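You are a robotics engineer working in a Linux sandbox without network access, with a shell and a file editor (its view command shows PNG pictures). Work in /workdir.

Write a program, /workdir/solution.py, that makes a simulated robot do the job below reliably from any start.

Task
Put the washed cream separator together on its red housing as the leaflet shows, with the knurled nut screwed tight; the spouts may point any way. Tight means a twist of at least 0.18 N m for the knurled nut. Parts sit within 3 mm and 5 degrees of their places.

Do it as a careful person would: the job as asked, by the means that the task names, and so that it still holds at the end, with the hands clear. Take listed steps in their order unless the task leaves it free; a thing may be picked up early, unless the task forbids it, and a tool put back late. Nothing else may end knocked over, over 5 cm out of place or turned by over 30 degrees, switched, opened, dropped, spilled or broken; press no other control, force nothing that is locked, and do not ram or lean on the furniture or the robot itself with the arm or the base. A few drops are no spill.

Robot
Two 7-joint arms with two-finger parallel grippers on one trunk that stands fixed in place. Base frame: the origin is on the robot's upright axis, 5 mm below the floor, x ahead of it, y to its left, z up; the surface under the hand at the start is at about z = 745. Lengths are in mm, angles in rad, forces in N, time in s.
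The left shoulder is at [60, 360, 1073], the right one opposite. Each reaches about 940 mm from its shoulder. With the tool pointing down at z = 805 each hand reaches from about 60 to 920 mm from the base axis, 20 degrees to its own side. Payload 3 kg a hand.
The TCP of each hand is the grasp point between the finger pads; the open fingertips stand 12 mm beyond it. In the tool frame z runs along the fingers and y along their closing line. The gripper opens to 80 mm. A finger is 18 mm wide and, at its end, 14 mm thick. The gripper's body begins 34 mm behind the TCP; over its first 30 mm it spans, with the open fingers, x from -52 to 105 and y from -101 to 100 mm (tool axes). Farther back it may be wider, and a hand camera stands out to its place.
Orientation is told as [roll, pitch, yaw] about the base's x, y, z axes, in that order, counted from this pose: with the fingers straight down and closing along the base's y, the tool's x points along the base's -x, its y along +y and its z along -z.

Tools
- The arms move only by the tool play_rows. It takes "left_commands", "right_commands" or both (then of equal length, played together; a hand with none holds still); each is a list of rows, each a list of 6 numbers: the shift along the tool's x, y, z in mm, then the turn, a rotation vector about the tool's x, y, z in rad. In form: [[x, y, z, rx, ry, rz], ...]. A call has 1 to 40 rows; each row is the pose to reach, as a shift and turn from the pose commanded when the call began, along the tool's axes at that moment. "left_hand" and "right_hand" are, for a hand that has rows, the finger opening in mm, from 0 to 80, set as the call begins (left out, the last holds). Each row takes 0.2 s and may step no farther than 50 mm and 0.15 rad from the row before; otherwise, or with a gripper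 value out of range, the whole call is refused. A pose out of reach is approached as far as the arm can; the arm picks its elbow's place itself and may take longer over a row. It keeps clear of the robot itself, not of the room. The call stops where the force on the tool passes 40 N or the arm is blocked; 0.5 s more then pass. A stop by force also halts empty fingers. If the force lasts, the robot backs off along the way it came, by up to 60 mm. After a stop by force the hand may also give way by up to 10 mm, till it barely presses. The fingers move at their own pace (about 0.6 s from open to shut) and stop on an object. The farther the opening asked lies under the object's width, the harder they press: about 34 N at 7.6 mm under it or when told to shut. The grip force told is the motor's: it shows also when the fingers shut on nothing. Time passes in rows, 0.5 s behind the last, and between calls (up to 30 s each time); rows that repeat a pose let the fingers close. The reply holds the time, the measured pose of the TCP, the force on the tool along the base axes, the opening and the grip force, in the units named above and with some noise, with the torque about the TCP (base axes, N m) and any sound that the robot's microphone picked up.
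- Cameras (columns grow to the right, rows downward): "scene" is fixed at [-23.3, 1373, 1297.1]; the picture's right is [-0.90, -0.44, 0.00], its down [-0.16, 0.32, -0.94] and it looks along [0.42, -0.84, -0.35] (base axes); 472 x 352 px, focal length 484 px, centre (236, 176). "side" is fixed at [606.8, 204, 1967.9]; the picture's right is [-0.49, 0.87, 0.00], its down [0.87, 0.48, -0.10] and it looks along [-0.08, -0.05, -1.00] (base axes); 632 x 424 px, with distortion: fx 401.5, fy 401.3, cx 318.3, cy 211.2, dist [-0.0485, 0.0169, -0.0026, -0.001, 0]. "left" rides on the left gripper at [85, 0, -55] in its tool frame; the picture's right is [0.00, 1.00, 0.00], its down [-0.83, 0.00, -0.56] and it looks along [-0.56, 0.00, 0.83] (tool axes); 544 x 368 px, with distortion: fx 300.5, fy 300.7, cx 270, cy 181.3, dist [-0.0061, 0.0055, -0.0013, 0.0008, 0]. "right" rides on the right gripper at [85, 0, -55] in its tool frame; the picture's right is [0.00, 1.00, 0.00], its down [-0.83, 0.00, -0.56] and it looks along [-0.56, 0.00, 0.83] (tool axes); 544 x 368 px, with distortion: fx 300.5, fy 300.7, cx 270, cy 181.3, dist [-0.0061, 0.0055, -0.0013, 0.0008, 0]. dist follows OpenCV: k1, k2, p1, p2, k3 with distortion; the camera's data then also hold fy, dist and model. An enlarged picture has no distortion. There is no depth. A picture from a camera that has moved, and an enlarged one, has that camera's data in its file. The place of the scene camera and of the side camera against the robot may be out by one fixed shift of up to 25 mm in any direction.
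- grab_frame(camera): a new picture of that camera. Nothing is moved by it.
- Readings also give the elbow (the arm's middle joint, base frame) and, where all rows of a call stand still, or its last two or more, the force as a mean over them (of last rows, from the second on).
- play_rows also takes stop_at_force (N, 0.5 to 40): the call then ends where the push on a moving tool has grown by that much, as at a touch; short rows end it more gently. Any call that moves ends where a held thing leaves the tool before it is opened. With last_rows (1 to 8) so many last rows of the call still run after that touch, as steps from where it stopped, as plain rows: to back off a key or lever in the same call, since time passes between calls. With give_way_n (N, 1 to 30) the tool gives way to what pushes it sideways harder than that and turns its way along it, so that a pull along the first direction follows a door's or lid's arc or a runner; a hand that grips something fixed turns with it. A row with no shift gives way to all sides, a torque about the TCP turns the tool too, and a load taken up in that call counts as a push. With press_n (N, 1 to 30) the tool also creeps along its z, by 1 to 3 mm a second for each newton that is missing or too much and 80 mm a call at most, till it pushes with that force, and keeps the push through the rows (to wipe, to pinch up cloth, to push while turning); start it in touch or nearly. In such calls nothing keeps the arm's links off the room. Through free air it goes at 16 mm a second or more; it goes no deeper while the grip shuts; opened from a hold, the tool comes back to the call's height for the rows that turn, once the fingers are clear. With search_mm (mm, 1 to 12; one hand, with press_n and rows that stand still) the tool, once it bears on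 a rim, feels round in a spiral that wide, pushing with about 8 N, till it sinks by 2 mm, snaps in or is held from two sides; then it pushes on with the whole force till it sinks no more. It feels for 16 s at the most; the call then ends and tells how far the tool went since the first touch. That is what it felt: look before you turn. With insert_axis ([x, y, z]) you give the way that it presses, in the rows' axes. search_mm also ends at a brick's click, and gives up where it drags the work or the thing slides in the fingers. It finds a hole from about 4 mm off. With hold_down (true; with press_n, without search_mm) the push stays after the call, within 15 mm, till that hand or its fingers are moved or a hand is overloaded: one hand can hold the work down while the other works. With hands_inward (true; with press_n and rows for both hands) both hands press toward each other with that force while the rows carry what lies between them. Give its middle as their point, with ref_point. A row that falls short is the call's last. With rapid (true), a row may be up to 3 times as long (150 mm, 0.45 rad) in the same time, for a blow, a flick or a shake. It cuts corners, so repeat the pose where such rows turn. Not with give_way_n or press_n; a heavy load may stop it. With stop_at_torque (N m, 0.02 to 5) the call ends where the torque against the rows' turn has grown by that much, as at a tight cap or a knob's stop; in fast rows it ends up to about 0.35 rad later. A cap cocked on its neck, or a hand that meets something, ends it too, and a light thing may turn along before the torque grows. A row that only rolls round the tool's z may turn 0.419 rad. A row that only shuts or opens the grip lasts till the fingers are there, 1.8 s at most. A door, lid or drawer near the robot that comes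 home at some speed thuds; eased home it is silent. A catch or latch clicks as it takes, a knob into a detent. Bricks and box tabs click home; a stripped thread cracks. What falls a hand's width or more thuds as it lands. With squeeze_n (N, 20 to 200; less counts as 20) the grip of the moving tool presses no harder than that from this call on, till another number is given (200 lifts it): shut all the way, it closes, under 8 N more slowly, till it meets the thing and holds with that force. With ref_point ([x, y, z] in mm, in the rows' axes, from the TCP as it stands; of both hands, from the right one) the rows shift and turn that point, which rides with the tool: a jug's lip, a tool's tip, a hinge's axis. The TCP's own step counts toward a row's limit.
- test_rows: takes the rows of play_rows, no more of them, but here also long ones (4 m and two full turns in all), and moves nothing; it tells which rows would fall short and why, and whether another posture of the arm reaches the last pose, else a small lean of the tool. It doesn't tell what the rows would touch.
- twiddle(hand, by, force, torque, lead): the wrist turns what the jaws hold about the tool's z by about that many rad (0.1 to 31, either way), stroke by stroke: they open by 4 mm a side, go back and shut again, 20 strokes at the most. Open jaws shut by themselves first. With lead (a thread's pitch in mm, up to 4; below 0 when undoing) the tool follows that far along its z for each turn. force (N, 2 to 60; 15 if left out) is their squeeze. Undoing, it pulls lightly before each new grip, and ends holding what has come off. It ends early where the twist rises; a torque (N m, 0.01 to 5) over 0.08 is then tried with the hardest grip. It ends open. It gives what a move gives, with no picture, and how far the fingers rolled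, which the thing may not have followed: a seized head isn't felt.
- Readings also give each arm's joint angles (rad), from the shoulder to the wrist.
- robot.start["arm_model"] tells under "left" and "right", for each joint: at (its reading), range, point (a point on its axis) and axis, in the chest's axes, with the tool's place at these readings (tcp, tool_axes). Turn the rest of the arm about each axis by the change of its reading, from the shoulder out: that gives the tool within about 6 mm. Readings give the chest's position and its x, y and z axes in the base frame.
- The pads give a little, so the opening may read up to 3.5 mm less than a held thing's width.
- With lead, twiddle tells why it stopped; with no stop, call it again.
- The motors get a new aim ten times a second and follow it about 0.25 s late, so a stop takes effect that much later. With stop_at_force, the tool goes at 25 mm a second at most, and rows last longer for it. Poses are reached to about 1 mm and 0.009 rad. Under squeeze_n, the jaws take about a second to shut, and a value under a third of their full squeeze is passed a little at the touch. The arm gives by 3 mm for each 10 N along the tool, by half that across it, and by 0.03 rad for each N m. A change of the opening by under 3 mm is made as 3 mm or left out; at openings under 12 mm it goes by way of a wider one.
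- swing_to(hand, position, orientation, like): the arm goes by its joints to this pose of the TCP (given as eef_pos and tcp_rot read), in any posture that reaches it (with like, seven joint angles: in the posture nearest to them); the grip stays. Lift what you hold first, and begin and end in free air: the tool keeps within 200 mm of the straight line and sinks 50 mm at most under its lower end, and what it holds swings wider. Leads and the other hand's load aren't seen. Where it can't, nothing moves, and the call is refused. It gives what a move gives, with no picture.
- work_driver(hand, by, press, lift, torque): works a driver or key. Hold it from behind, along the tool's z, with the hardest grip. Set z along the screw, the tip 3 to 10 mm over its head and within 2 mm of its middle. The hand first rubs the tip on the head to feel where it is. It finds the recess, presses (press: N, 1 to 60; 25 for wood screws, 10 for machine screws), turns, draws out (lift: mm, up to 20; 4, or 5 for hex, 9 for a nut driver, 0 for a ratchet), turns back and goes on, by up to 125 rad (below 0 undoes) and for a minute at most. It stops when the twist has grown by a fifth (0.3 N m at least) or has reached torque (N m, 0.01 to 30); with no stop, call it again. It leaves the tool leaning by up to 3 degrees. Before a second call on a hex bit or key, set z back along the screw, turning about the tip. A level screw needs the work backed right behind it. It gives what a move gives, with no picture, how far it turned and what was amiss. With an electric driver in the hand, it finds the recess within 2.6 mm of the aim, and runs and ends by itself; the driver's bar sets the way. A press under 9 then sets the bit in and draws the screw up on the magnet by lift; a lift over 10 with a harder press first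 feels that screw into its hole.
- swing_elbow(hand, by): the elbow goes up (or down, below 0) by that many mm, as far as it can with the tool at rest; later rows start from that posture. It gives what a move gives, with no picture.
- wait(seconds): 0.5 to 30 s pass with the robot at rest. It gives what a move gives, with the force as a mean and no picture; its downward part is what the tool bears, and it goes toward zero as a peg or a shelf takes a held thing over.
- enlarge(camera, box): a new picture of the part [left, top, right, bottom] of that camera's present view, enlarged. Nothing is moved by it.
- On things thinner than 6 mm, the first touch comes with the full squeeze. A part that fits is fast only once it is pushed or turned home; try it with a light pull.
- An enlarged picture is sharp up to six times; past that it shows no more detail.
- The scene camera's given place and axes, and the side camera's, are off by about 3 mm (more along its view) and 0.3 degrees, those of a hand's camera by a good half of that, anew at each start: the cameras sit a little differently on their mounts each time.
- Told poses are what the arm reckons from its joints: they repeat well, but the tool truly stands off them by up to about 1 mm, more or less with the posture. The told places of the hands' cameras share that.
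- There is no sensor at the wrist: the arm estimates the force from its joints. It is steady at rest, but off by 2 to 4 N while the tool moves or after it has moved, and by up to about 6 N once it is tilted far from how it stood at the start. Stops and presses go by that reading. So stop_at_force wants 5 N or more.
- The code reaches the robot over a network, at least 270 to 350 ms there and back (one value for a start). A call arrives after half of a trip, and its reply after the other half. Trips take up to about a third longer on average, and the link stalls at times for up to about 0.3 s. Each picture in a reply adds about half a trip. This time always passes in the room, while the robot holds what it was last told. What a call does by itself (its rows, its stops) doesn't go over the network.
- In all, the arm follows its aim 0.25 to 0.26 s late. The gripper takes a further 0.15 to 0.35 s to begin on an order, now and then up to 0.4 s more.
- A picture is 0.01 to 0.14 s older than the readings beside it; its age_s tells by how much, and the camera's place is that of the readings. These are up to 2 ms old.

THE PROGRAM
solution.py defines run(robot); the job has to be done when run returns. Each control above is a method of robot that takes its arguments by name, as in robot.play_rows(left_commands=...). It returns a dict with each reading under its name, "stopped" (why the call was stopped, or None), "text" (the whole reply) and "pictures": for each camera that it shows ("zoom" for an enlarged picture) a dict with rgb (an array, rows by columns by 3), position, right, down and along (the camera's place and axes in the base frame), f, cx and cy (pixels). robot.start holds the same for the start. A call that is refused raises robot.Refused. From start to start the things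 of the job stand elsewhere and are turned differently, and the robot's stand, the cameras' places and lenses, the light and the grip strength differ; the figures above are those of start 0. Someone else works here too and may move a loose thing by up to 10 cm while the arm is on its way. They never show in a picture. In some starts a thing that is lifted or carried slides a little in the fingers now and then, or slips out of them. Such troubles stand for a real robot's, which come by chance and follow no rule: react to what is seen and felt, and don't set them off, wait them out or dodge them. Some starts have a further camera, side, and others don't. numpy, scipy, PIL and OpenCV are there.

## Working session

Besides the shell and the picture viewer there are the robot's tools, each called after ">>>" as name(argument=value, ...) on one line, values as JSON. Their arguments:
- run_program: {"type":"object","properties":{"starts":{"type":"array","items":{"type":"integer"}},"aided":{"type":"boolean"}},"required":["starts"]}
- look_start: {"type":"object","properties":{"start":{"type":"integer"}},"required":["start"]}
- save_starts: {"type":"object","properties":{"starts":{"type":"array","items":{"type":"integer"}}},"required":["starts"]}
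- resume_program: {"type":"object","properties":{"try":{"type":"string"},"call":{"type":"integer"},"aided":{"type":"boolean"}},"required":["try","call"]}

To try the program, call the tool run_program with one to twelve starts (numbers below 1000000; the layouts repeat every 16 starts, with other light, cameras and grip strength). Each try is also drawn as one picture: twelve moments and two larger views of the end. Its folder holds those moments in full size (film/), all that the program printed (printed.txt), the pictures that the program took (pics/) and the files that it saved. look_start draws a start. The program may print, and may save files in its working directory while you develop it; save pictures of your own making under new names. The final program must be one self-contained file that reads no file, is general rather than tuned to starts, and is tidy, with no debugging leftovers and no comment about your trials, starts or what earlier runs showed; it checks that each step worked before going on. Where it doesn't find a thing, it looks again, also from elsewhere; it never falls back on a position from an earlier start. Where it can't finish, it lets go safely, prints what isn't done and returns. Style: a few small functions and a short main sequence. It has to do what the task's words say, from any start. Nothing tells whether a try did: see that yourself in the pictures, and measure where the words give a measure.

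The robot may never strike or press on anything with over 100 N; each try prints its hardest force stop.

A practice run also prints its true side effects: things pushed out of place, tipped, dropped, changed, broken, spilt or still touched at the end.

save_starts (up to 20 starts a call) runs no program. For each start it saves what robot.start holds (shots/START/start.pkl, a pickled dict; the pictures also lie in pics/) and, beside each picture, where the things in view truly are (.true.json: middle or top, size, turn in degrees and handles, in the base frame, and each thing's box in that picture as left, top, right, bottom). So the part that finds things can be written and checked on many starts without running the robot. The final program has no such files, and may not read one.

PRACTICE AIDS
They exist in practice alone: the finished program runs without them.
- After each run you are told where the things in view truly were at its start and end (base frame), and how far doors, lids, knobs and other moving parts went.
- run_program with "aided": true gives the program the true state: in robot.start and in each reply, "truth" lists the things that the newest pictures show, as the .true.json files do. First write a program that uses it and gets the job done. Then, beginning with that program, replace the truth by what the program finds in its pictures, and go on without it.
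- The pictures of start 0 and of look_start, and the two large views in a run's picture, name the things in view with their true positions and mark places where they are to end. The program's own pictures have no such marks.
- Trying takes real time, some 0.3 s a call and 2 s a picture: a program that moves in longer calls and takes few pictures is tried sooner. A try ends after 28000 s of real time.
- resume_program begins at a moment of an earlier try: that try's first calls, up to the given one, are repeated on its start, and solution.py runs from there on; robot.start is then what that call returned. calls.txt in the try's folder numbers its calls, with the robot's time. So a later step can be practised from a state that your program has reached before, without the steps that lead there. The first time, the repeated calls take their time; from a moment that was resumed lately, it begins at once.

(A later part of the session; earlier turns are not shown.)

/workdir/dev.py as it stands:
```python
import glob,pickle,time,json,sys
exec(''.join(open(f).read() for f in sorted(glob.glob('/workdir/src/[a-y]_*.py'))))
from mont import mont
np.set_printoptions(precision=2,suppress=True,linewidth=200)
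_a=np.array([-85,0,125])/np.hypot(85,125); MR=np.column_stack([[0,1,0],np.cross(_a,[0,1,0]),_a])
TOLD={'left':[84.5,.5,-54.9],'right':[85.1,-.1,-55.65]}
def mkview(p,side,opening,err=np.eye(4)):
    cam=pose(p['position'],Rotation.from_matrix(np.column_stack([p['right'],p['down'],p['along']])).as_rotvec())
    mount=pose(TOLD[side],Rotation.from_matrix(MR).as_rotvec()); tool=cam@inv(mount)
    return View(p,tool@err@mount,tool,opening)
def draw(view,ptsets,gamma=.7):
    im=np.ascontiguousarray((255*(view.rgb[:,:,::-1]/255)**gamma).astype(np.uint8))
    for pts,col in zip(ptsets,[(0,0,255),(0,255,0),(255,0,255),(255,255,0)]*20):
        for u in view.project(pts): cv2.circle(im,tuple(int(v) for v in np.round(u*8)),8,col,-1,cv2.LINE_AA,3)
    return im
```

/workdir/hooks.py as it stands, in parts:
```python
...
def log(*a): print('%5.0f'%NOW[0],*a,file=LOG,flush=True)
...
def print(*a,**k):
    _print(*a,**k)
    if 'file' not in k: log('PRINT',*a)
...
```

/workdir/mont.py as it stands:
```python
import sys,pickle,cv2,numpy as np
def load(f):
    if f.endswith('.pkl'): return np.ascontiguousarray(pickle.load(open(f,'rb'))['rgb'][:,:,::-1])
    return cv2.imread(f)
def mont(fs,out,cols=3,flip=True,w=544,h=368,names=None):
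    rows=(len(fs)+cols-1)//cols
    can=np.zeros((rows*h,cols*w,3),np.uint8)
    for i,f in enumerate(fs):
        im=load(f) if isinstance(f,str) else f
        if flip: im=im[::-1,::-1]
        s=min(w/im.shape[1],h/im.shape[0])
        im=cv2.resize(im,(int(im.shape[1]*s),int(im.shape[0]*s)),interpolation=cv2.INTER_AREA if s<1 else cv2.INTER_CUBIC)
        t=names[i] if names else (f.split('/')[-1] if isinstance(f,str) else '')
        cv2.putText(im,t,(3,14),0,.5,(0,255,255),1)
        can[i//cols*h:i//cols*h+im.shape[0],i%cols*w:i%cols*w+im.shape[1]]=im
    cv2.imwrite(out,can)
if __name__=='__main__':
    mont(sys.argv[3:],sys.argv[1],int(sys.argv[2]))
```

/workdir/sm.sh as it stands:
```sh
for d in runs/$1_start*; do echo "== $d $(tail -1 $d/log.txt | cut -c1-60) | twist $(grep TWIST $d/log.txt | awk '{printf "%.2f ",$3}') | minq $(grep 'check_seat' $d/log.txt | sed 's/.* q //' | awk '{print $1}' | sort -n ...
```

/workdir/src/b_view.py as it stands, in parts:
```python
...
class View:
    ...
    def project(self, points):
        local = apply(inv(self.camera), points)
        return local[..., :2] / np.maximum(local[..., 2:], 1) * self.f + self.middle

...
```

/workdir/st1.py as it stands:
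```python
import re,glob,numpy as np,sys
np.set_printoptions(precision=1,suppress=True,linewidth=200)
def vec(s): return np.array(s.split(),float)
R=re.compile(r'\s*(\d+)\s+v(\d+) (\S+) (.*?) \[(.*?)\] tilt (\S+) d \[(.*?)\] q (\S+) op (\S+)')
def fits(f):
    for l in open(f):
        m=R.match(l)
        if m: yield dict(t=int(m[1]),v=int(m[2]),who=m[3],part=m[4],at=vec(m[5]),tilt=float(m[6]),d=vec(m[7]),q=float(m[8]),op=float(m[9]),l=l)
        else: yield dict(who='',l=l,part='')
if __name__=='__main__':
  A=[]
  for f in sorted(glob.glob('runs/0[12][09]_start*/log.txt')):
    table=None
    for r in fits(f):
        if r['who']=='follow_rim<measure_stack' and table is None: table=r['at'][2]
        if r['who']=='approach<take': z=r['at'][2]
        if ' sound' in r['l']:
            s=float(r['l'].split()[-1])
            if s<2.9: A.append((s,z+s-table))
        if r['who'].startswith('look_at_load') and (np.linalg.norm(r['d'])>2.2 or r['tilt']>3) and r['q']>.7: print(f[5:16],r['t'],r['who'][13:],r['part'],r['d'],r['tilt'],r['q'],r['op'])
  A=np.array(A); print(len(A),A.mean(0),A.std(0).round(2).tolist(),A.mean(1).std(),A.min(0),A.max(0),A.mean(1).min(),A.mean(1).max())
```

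>>> run_program(starts=[4,7,8,10,11,16,17,18])

```text
start 4: the program ran to its end; ended at 894 s after 496 calls; force stops 0; side effects: none; picture: runs/021_start4/film.png
truly, at the start (base frame, mm): bowl base middle [306.0, 76.0, 793.0], turned -177.0 degrees; rubber ring middle [604.0, 181.0, 764.0], turned -86.0 degrees; cone disc middle [430.0, -114.0, 759.0], turned 138.0 degrees; cone disc middle [332.0, -140.0, 759.0], turned 21.0 degrees; cone disc middle [375.0, -241.0, 759.0], turned -114.0 degrees; cone disc middle [316.0, -384.0, 759.0], turned 146.0 degrees; necked disc middle [435.0, 160.0, 766.0], turned -99.0 degrees; bowl hood middle [477.0, 539.0, 781.0], turned -139.0 degrees; skim milk spout middle [651.0, -149.0, 768.0], turned 1.0 degrees; cream spout middle [544.0, -447.0, 772.0], turned -98.0 degrees; float chamber middle [455.0, 269.0, 771.0], turned -101.0 degrees; float middle [345.0, 365.0, 764.0], turned -91.0 degrees; milk tank middle [714.0, 408.0, 809.0], turned -32.0 degrees; knurled nut middle [419.0, 96.0, 756.0], turned -180.0 degrees; leaflet middle [898.0, -225.0, 882.0], turned -103.0 degrees; ring rest middle [604.0, 181.0, 756.0], turned 4.0 degrees
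truly, at the end (base frame, mm): bowl base middle [532.0, 25.0, 886.0], turned 3.0 degrees; rubber ring middle [532.0, 25.0, 851.0], turned 34.0 degrees; cone disc middle [532.0, 25.0, 861.0], turned -36.0 degrees; cone disc middle [531.0, 25.0, 867.0], turned -160.0 degrees; cone disc middle [531.0, 25.0, 873.0], turned 85.0 degrees; cone disc middle [531.0, 25.0, 879.0], turned 16.0 degrees; necked disc middle [532.0, 25.0, 892.0], turned 117.0 degrees; skim milk spout middle [568.0, 50.0, 876.0], turned 35.0 degrees; cream spout middle [549.0, -16.0, 910.0], turned -67.0 degrees; float chamber middle [532.0, 24.0, 947.0], turned -138.0 degrees; float middle [531.0, 23.0, 950.0], turned -128.0 degrees; milk tank middle [532.0, 24.0, 1021.0], turned -74.0 degrees; knurled nut middle [532.0, 25.0, 921.0], turned 19.0 degrees
bowl base: stopped in row 12 (left hand): the held thing left the tool; the commanded pose is now the measured one
The separator is put together.

start 7: the program ran to its end; ended at 874 s after 505 calls; force stops 1, the hardest at 51 N; side effects: none; picture: runs/021_start7/film.png
truly, at the start (base frame, mm): bowl base middle [531.0, -69.0, 780.0], turned -127.0 degrees; rubber ring middle [855.0, 23.0, 751.0], turned -124.0 degrees; cone disc middle [543.0, -175.0, 746.0], turned -82.0 degrees; cone disc middle [629.0, -246.0, 746.0], turned -61.0 degrees; cone disc middle [678.0, -351.0, 746.0], turned 164.0 degrees; cone disc middle [478.0, -429.0, 746.0], turned -9.0 degrees; necked disc middle [508.0, 37.0, 753.0], turned 177.0 degrees; bowl hood middle [546.0, 364.0, 768.0], turned -78.0 degrees; skim milk spout middle [830.0, -253.0, 755.0], turned -93.0 degrees; cream spout middle [727.0, -527.0, 759.0], turned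 -67.0 degrees; float chamber middle [649.0, 136.0, 758.0], turned -88.0 degrees; float middle [527.0, 263.0, 751.0], turned 89.0 degrees; milk tank middle [820.0, 368.0, 796.0], turned 42.0 degrees; knurled nut middle [720.0, -237.0, 743.0], turned -26.0 degrees
truly, at the end (base frame, mm): bowl base middle [710.0, -58.0, 873.0], turned 138.0 degrees; rubber ring middle [710.0, -58.0, 838.0], turned 121.0 degrees; cone disc middle [711.0, -57.0, 854.0], turned -163.0 degrees; cone disc middle [710.0, -58.0, 848.0], turned -133.0 degrees; cone disc middle [711.0, -57.0, 860.0], turned 150.0 degrees; cone disc middle [711.0, -57.0, 866.0], turned -58.0 degrees; necked disc middle [710.0, -57.0, 879.0], turned 76.0 degrees; bowl hood middle [710.0, -57.0, 871.0], turned 162.0 degrees; skim milk spout middle [746.0, -83.0, 863.0], turned -36.0 degrees; cream spout middle [747.0, -82.0, 897.0], turned -35.0 degrees; float chamber middle [711.0, -57.0, 934.0], turned -86.0 degrees; float middle [711.0, -57.0, 937.0], turned 69.0 degrees; milk tank middle [711.0, -58.0, 1008.0], turned 21.0 degrees; knurled nut middle [710.0, -58.0, 909.0], turned -152.0 degrees
cream spout: stopped in row 7 (right hand): the force on the tool passed its limit at 51 N (the readings are from after the stop); the commanded pose is now the measured one
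The separator is put together.

start 8: the program ran to its end; ended at 843 s after 474 calls; force stops 0; side effects: none; picture: runs/021_start8/film.png
truly, at the start (base frame, mm): bowl base middle [579.0, 104.0, 792.0], turned 9.0 degrees; rubber ring middle [828.0, 237.0, 763.0], turned -103.0 degrees; cone disc middle [537.0, -24.0, 758.0], turned 154.0 degrees; cone disc middle [507.0, -128.0, 758.0], turned -34.0 degrees; cone disc middle [560.0, -232.0, 758.0], turned -75.0 degrees; cone disc middle [568.0, -364.0, 758.0], turned 51.0 degrees; necked disc middle [626.0, 13.0, 765.0], turned -108.0 degrees; bowl hood middle [504.0, 553.0, 780.0], turned -6.0 degrees; skim milk spout middle [825.0, -39.0, 767.0], turned 15.0 degrees; cream spout middle [762.0, -259.0, 771.0], turned 78.0 degrees; float chamber middle [566.0, 295.0, 770.0], turned -97.0 degrees; float middle [519.0, 439.0, 763.0], turned -31.0 degrees; milk tank middle [806.0, 511.0, 808.0], turned 14.0 degrees; knurled nut middle [635.0, -135.0, 755.0], turned -87.0 degrees
truly, at the end (base frame, mm): bowl base middle [719.0, 104.0, 885.0], turned 163.0 degrees; rubber ring middle [719.0, 104.0, 850.0], turned 19.0 degrees; cone disc middle [719.0, 104.0, 860.0], turned -39.0 degrees; cone disc middle [719.0, 104.0, 866.0], turned 141.0 degrees; cone disc middle [718.0, 104.0, 872.0], turned 95.0 degrees; cone disc middle [718.0, 104.0, 878.0], turned -124.0 degrees; necked disc middle [718.0, 104.0, 891.0], turned 9.0 degrees; bowl hood middle [719.0, 104.0, 883.0], turned 98.0 degrees; skim milk spout middle [763.0, 104.0, 875.0], turned 0.0 degrees; cream spout middle [738.0, 144.0, 909.0], turned 66.0 degrees; float chamber middle [720.0, 104.0, 946.0], turned -125.0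 degrees; float middle [720.0, 103.0, 949.0], turned -62.0 degrees; milk tank middle [721.0, 104.0, 1020.0], turned -17.0 degrees; knurled nut middle [719.0, 104.0, 920.0], turned 51.0 degrees
skim milk spout: the skim milk spout is no longer where it was
The separator is put together.

start 10: the program ran to its end; ended at 870 s after 483 calls; force stops 0; side effects: none; picture: runs/021_start10/film.png
truly, at the start (base frame, mm): bowl base middle [534.0, -18.0, 791.0], turned 111.0 degrees; rubber ring middle [824.0, 100.0, 762.0], turned -63.0 degrees; cone disc middle [697.0, 110.0, 758.0], turned -58.0 degrees; cone disc middle [551.0, -159.0, 758.0], turned 119.0 degrees; cone disc middle [531.0, -349.0, 758.0], turned -66.0 degrees; cone disc middle [553.0, -528.0, 758.0], turned 109.0 degrees; necked disc middle [641.0, -272.0, 765.0], turned 140.0 degrees; bowl hood middle [652.0, 439.0, 780.0], turned -103.0 degrees; skim milk spout middle [789.0, -266.0, 767.0], turned -81.0 degrees; cream spout middle [757.0, -546.0, 771.0], turned -112.0 degrees; float chamber middle [563.0, 110.0, 770.0], turned -91.0 degrees; float middle [621.0, 253.0, 763.0], turned -163.0 degrees; milk tank middle [894.0, 345.0, 807.0], turned -168.0 degrees; knurled nut middle [641.0, -156.0, 754.0], turned -164.0 degrees
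truly, at the end (base frame, mm): bowl base middle [715.0, -59.0, 884.0], turned 0.0 degrees; rubber ring middle [715.0, -59.0, 849.0], turned 155.0 degrees; cone disc middle [715.0, -59.0, 860.0], turned -158.0 degrees; cone disc middle [715.0, -59.0, 866.0], turned 24.0 degrees; cone disc middle [715.0, -59.0, 872.0], turned -143.0 degrees; cone disc middle [715.0, -59.0, 878.0], turned 53.0 degrees; necked disc middle [715.0, -59.0, 891.0], turned 55.0 degrees; bowl hood middle [715.0, -59.0, 883.0], turned 122.0 degrees; skim milk spout middle [748.0, -88.0, 875.0], turned -41.0 degrees; cream spout middle [729.0, -101.0, 909.0], turned -72.0 degrees; float chamber middle [716.0, -59.0, 946.0], turned -82.0 degrees; float middle [716.0, -60.0, 949.0], turned 176.0 degrees; milk tank middle [717.0, -59.0, 1019.0], turned 146.0 degrees; knurled nut middle [715.0, -59.0, 920.0], turned 91.0 degrees
cream spout: stopped in row 12 (right hand): the held thing left the tool; the commanded pose is now the measured one
The separator is put together.

start 11: the program ran to its end; ended at 179 s after 87 calls; force stops 0; side effects: none; picture: runs/021_start11/film.png
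truly, at the start (base frame, mm): bowl base middle [558.0, 50.0, 784.0], turned -82.0 degrees; rubber ring middle [848.0, 176.0, 755.0], turned -115.0 degrees; cone disc middle [585.0, -102.0, 750.0], turned -119.0 degrees; cone disc middle [590.0, -189.0, 750.0], turned -81.0 degrees; cone disc middle [607.0, -281.0, 750.0], turned 92.0 degrees; cone disc middle [639.0, -441.0, 750.0], turned -100.0 degrees; necked disc middle [687.0, -112.0, 757.0], turned -138.0 degrees; bowl hood middle [589.0, 475.0, 772.0], turned -44.0 degrees; skim milk spout middle [843.0, -171.0, 759.0], turned -92.0 degrees; cream spout middle [813.0, -426.0, 763.0], turned 166.0 degrees; float chamber middle [670.0, 229.0, 762.0], turned -41.0 degrees; float middle [531.0, 224.0, 755.0], turned -145.0 degrees; milk tank middle [815.0, 500.0, 800.0], turned 155.0 degrees; knurled nut middle [715.0, -229.0, 747.0], turned -133.0 degrees
truly, at the end (base frame, mm): bowl base middle [633.0, 72.0, 764.0], turned -91.0 degrees; rubber ring middle [848.0, 176.0, 755.0], turned -115.0 degrees; cone disc middle [585.0, -102.0, 750.0], turned -119.0 degrees; cone disc middle [590.0, -189.0, 750.0], turned -81.0 degrees; cone disc middle [607.0, -281.0, 750.0], turned 92.0 degrees; cone disc middle [639.0, -441.0, 750.0], turned -100.0 degrees; necked disc middle [687.0, -112.0, 757.0], turned -138.0 degrees; bowl hood middle [589.0, 475.0, 772.0], turned -44.0 degrees; skim milk spout middle [843.0, -171.0, 759.0], turned -92.0 degrees; cream spout middle [813.0, -426.0, 763.0], turned 166.0 degrees; float chamber middle [670.0, 229.0, 762.0], turned -41.0 degrees; float middle [531.0, 224.0, 755.0], turned -145.0 degrees; milk tank middle [815.0, 500.0, 800.0], turned 155.0 degrees; knurled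 nut middle [715.0, -229.0, 747.0], turned -133.0 degrees
bowl base: stopped in row 11 (left hand): the held thing left the tool; the commanded pose is now the measured one
Stopped: the bowl base could not be put in its place. Not done: bowl base, rubber ring, cone disc, cone disc, cone disc, cone disc, necked disc, bowl hood, knurled nut, skim milk spout, cream spout, float chamber, float, milk tank

start 16: the program ran to its end; ended at 824 s after 467 calls; force stops 0; side effects: none; picture: runs/021_start16/film.png
truly, at the start (base frame, mm): bowl base middle [355.0, 213.0, 788.0], turned -92.0 degrees; rubber ring middle [713.0, 274.0, 759.0], turned -90.0 degrees; cone disc middle [417.0, 93.0, 754.0], turned 5.0 degrees; cone disc middle [545.0, -368.0, 754.0], turned 120.0 degrees; cone disc middle [365.0, -117.0, 754.0], turned -76.0 degrees; cone disc middle [359.0, -216.0, 754.0], turned -20.0 degrees; necked disc middle [374.0, -8.0, 761.0], turned 154.0 degrees; bowl hood middle [348.0, 664.0, 776.0], turned 97.0 degrees; skim milk spout middle [645.0, -44.0, 763.0], turned -87.0 degrees; cream spout middle [540.0, -139.0, 767.0], turned 94.0 degrees; float chamber middle [441.0, 362.0, 766.0], turned -64.0 degrees; float middle [455.0, 516.0, 759.0], turned 28.0 degrees; milk tank middle [715.0, 556.0, 804.0], turned 108.0 degrees; knurled nut middle [544.0, 51.0, 751.0], turned -90.0 degrees; ring rest middle [713.0, 274.0, 751.0], turned 0.0 degrees; leaflet middle [856.0, -161.0, 877.0], turned -96.0 degrees
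truly, at the end (base frame, mm): bowl base middle [552.0, 189.0, 881.0], turned 154.0 degrees; rubber ring middle [553.0, 190.0, 846.0], turned 151.0 degrees; cone disc middle [553.0, 190.0, 856.0], turned -130.0 degrees; cone disc middle [552.0, 190.0, 874.0], turned 47.0 degrees; cone disc middle [553.0, 190.0, 862.0], turned 171.0 degrees; cone disc middle [553.0, 190.0, 868.0], turned -120.0 degrees; necked disc middle [553.0, 190.0, 887.0], turned 33.0 degrees; bowl hood middle [553.0, 190.0, 879.0], turned -91.0 degrees; skim milk spout middle [576.0, 154.0, 871.0], turned -55.0 degrees; cream spout middle [508.0, 191.0, 905.0], turned 179.0 degrees; float chamber middle [552.0, 190.0, 942.0], turned -98.0 degrees; float middle [551.0, 190.0, 945.0], turned -12.0 degrees; milk tank middle [552.0, 191.0, 1016.0], turned 72.0 degrees; knurled nut middle [552.0, 189.0, 916.0], turned 51.0 degrees
knurled nut: stopped in row 15 (right hand): the arm was blocked (forearm on something outside); the commanded pose is now the measured one
The separator is put together.

start 17: the program ran to its end; ended at 853 s after 471 calls; force stops 0; side effects: none; picture: runs/021_start17/film.png
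truly, at the start (base frame, mm): bowl base middle [305.0, 0.0, 786.0], turned -92.0 degrees; rubber ring middle [689.0, 99.0, 757.0], turned -109.0 degrees; cone disc middle [400.0, -112.0, 753.0], turned 55.0 degrees; cone disc middle [288.0, -156.0, 753.0], turned -45.0 degrees; cone disc middle [335.0, -322.0, 753.0], turned -84.0 degrees; cone disc middle [342.0, -448.0, 753.0], turned -12.0 degrees; necked disc middle [574.0, -74.0, 760.0], turned 95.0 degrees; bowl hood middle [292.0, 378.0, 775.0], turned 102.0 degrees; skim milk spout middle [539.0, -226.0, 762.0], turned -92.0 degrees; cream spout middle [512.0, -446.0, 766.0], turned 149.0 degrees; float chamber middle [292.0, 175.0, 765.0], turned 29.0 degrees; float middle [301.0, 478.0, 758.0], turned -28.0 degrees; milk tank middle [500.0, 400.0, 802.0], turned -95.0 degrees; knurled nut middle [363.0, -221.0, 749.0], turned -106.0 degrees; leaflet middle [769.0, -288.0, 876.0], turned -94.0 degrees; ring rest middle [689.0, 99.0, 749.0], turned -19.0 degrees
truly, at the end (base frame, mm): bowl base middle [469.0, 16.0, 879.0], turned -93.0 degrees; rubber ring middle [470.0, 16.0, 844.0], turned -149.0 degrees; cone disc middle [469.0, 16.0, 855.0], turned 46.0 degrees; cone disc middle [469.0, 16.0, 861.0], turned -37.0 degrees; cone disc middle [469.0, 16.0, 867.0], turned -75.0 degrees; cone disc middle [469.0, 16.0, 873.0], turned 29.0 degrees; necked disc middle [470.0, 16.0, 886.0], turned 18.0 degrees; bowl hood middle [469.0, 15.0, 878.0], turned 41.0 degrees; skim milk spout middle [484.0, -25.0, 870.0], turned -70.0 degrees; cream spout middle [426.0, 8.0, 904.0], turned -170.0 degrees; float chamber middle [470.0, 16.0, 941.0], turned 70.0 degrees; float middle [469.0, 15.0, 944.0], turned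 -80.0 degrees; milk tank middle [471.0, 15.0, 1014.0], turned -153.0 degrees; knurled nut middle [469.0, 16.0, 915.0], turned -130.0 degrees
bowl base: the bowl base is no longer where it was
The separator is put together.

start 18: the program ran to its end; ended at 840 s after 465 calls; force stops 0; side effects: none; picture: runs/021_start18/film.png
truly, at the start (base frame, mm): bowl base middle [503.0, 69.0, 785.0], turned -79.0 degrees; rubber ring middle [869.0, 189.0, 756.0], turned -71.0 degrees; cone disc middle [541.0, -50.0, 752.0], turned 166.0 degrees; cone disc middle [589.0, -463.0, 752.0], turned -43.0 degrees; cone disc middle [502.0, -234.0, 752.0], turned 172.0 degrees; cone disc middle [555.0, -322.0, 752.0], turned -77.0 degrees; necked disc middle [620.0, -160.0, 759.0], turned -143.0 degrees; bowl hood middle [476.0, 429.0, 774.0], turned -35.0 degrees; skim milk spout middle [795.0, -110.0, 761.0], turned -63.0 degrees; cream spout middle [735.0, -373.0, 765.0], turned -102.0 degrees; float chamber middle [596.0, 267.0, 764.0], turned -111.0 degrees; float middle [433.0, 189.0, 757.0], turned -23.0 degrees; milk tank middle [809.0, 481.0, 801.0], turned -82.0 degrees; knurled nut middle [656.0, -33.0, 748.0], turned 35.0 degrees
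truly, at the end (base frame, mm): bowl base middle [676.0, 95.0, 878.0], turned -168.0 degrees; rubber ring middle [676.0, 95.0, 843.0], turned 136.0 degrees; cone disc middle [676.0, 95.0, 854.0], turned 72.0 degrees; cone disc middle [676.0, 95.0, 872.0], turned -94.0 degrees; cone disc middle [676.0, 95.0, 860.0], turned 125.0 degrees; cone disc middle [676.0, 95.0, 866.0], turned -144.0 degrees; necked disc middle [676.0, 95.0, 885.0], turned 131.0 degrees; bowl hood middle [676.0, 96.0, 877.0], turned -168.0 degrees; skim milk spout middle [713.0, 71.0, 869.0], turned -34.0 degrees; cream spout middle [694.0, 55.0, 903.0], turned -68.0 degrees; float chamber middle [678.0, 95.0, 940.0], turned -139.0 degrees; float middle [677.0, 96.0, 943.0], turned -21.0 degrees; milk tank middle [678.0, 95.0, 1013.0], turned -114.0 degrees; knurled nut middle [676.0, 95.0, 914.0], turned -94.0 degrees
cone disc: the cone disc is no longer where it was
The separator is put together.
```

```bash
cd /workdir; sh sm.sh 021 | sed 's/stopped in //; s/the force on the tool passed its limit at//'; ls runs/021_start4 | grep -v pkl | tr '\n' ' '; cat > st2.py <<'EOF'
from st1 import *
for f in sorted(glob.glob(f'runs/{sys.argv[1]}_start*/log.txt')):
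    h=None; out=[]
    for r in fits(f):
        if r['part']=='housing' and r['q']>.7: h=r['at']
        if r['part'] in('skim milk spout','cream spout','float chamber','float','milk tank') and r['q']>.7:
            k={'check_seat<bring':'=','follow_rim<line_up':'r','follow_rim<measure_stack':'m','look_at_load<lower_on_seat':'h'}.get(r['who'])
            if k:
                s=r['part'].replace('float c','c')[:2]+k
                if out and out[-1].startswith(s): out.pop()
                out.append(s+'%.1f,%.1f'%tuple((r['at']-h)[:2]))
    print(f[9:16],' '.join(out))
EOF
python st2.py 021
```

```text
== runs/021_start10   866 PRINT The separator is put together. | twist 0.33  | minq 0.79 0.80 0.82 
 666 TROUBLE right row 12 (right hand): the held thing left the tool [ 731.2 -232.2 883.4] goal [ 707.7 -104.8 982.4] [-0.8 0.5 -1. ] 0.0 [ 0.2 0.6 -0. 1.7 0. 0.8 -0.1]
== runs/021_start11   172 PRINT Stopped: the bowl base could not be put in its p | twist  | minq 0.15 0.21 
 83 TROUBLE left row 11 (left hand): the held thing left the tool [690.4 42.2 935.2] goal [755.2 37.9 936.4] [-1.4 0.1 -0.3] 0.0 [ 0.4 0.6 0.1 1.5 -0.1 1. 0. ]
== runs/021_start16   820 PRINT The separator is put together. | twist 0.43  | minq 0.76 0.85 0.85 
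 428 TROUBLE right row 15 (right hand): the arm was blocked (forearm on something outside) [ 386.7 -293. 1132.6] goal [ 380.1 -320.1 1142.9] [-0.1 2.9 1. ] 48.3 [ 1.1 -1. -0.7 2.5 -0.5 1.5 0.7]
== runs/021_start17   849 PRINT The separator is put together. | twist 0.33  | minq 0.78 0.80 0.80 
== runs/021_start18   836 PRINT The separator is put together. | twist 0.34  | minq 0.72 0.78 0.79 
== runs/021_start4   890 PRINT The separator is put together. | twist 0.32  | minq 0.13 0.25 0.70 
 75 TROUBLE left row 12 (left hand): the held thing left the tool [452. 43.9 946.2] goal [531.4 25.4 946.6] [0.3 0.5 2.3] 0.0 [ 0.3 0.1 0.4 2.4 -0. 0.7 -0. ]
== runs/021_start7   869 PRINT The separator is put together. | twist 0.40  | minq 0.72 0.73 0.80 
 678 TROUBLE right row 7 (right hand):  51 N [686.4 -5.8 915.5] goal [686.9 -4. 914.4] [-0.4 -0.1 -0.2] 4.0 [ 0.6 0.7 -0.1 1.5 0.1 1. 0. ]
== runs/021_start8   839 PRINT The separator is put together. | twist 0.37  | minq 0.70 0.78 0.80 
calls.txt film film.png log.txt pics printed.txt solution.py start10 skh-0.2,0.0 sk=-0.1,-0.2 skr0.7,-0.1 crh1.6,0.7 cr=1.3,0.6 crr1.6,-0.1 chh1.9,-0.4 ch=1.7,-0.5 chr2.0,-0.3 flh1.7,-0.9 fl=1.8,-1.0 chm1.8,-0.7 mih2.3,-0.8 mi=2.6,-1.4
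start11 
start16 skh-0.1,0.6 sk=-0.6,0.2 skr-0.4,0.4 crh-0.8,0.8 cr=-0.8,0.8 crr-0.7,0.6 chh-0.1,0.3 ch=-0.3,0.6 chr-0.3,0.3 flh-1.2,0.6 fl=-1.0,0.4 chm-0.1,0.5 mih0.2,0.6 mi=0.5,1.1
start17 skh-0.4,0.4 sk=-0.4,0.3 skr0.3,-0.3 crh0.0,0.2 cr=0.0,0.0 crr-1.0,1.2 chh-0.2,1.0 ch=-0.2,1.0 chr-0.3,0.7 flh0.3,1.2 fl=0.0,0.2 chm0.2,1.0 mih0.6,0.4 mi=0.8,0.3
start18 skh-0.3,0.0 sk=-0.6,0.4 skr0.2,0.2 crh0.7,0.2 cr=0.2,0.3 crr0.0,-0.8 chh-0.4,-1.0 ch=-0.6,-0.7 chr0.1,-0.9 flh-0.8,-0.5 fl=-0.6,-0.3 chm-0.1,-1.0 mih0.6,-0.7 mi=0.4,-0.6
start4/ skh-0.9,0.9 sk=-0.1,0.4 skr0.5,0.4 crh0.4,0.3 cr=0.2,0.0 crr-0.1,-0.1 chh-0.1,-0.1 ch=0.3,-0.2 chr-0.1,-0.5 flh-0.4,-0.3 fl=-1.1,-0.9 chm0.3,-0.4 mih-0.2,-1.0 mi=0.1,-2.1
start7/ skh0.2,0.6 sk=0.2,0.6 skr0.7,0.3 crh1.2,0.8 cr=1.2,0.5 crr1.8,-1.2 chh1.4,-1.2 ch=0.6,-1.1 chr0.9,-1.0 flh0.6,-1.0 fl=0.5,-1.7 chm0.6,-1.2 mih0.5,-2.0 mi=0.7,-2.5
start8/ skh0.2,-0.4 sk=0.0,-0.3 skr0.4,-0.1 crh0.5,0.4 cr=0.4,0.1 crr-1.1,-1.4 chh-1.3,-2.5 ch=-1.7,-2.4 chr-1.2,-2.3 flh-2.1,-2.4 fl=-2.1,-2.3 chm-1.3,-2.1 mih-1.2,-2.0 mi=-0.4,-1.6
```

```bash
cd /workdir; cat > t6.py <<'EOF'
from dev import *
from PIL import Image
def wides(run,first=0):
    for f in sorted(glob.glob(f'runs/{run}/pics/*_zoom.json')):
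        j=json.load(open(f)); n=int(f.split('/')[-1][:3])
        if n>=first and j['f']<420:
            j['rgb']=np.array(Image.open(f[:-4]+'png').convert('RGB'))
            yield n,mkview(j,'left',80)
if __name__=='__main__':
  ims=[]
  for run,first,p in(('021_start11',55,(633,72,764)),):
    for n,v in wides(run,first):
        u=v.project(np.array(p,float)).astype(int)
        if 50<u[0]<490 and 40<u[1]<328: ims.append(cv2.resize(v.rgb[u[1]-40:u[1]+40,u[0]-50:u[0]+50,::-1],None,fx=4,fy=4,interpolation=cv2.INTER_CUBIC)); print(n)
  cv2.imwrite('pics/m1.png',np.hstack(ims[:4]))
EOF
cat runs/021_start11/pics/010_zoom.json | head -c 400; python t6.py
```

```text
60
74
78
82
86
88
96
107cat: runs/021_start11/pics/010_zoom.json: No such file or directory
```

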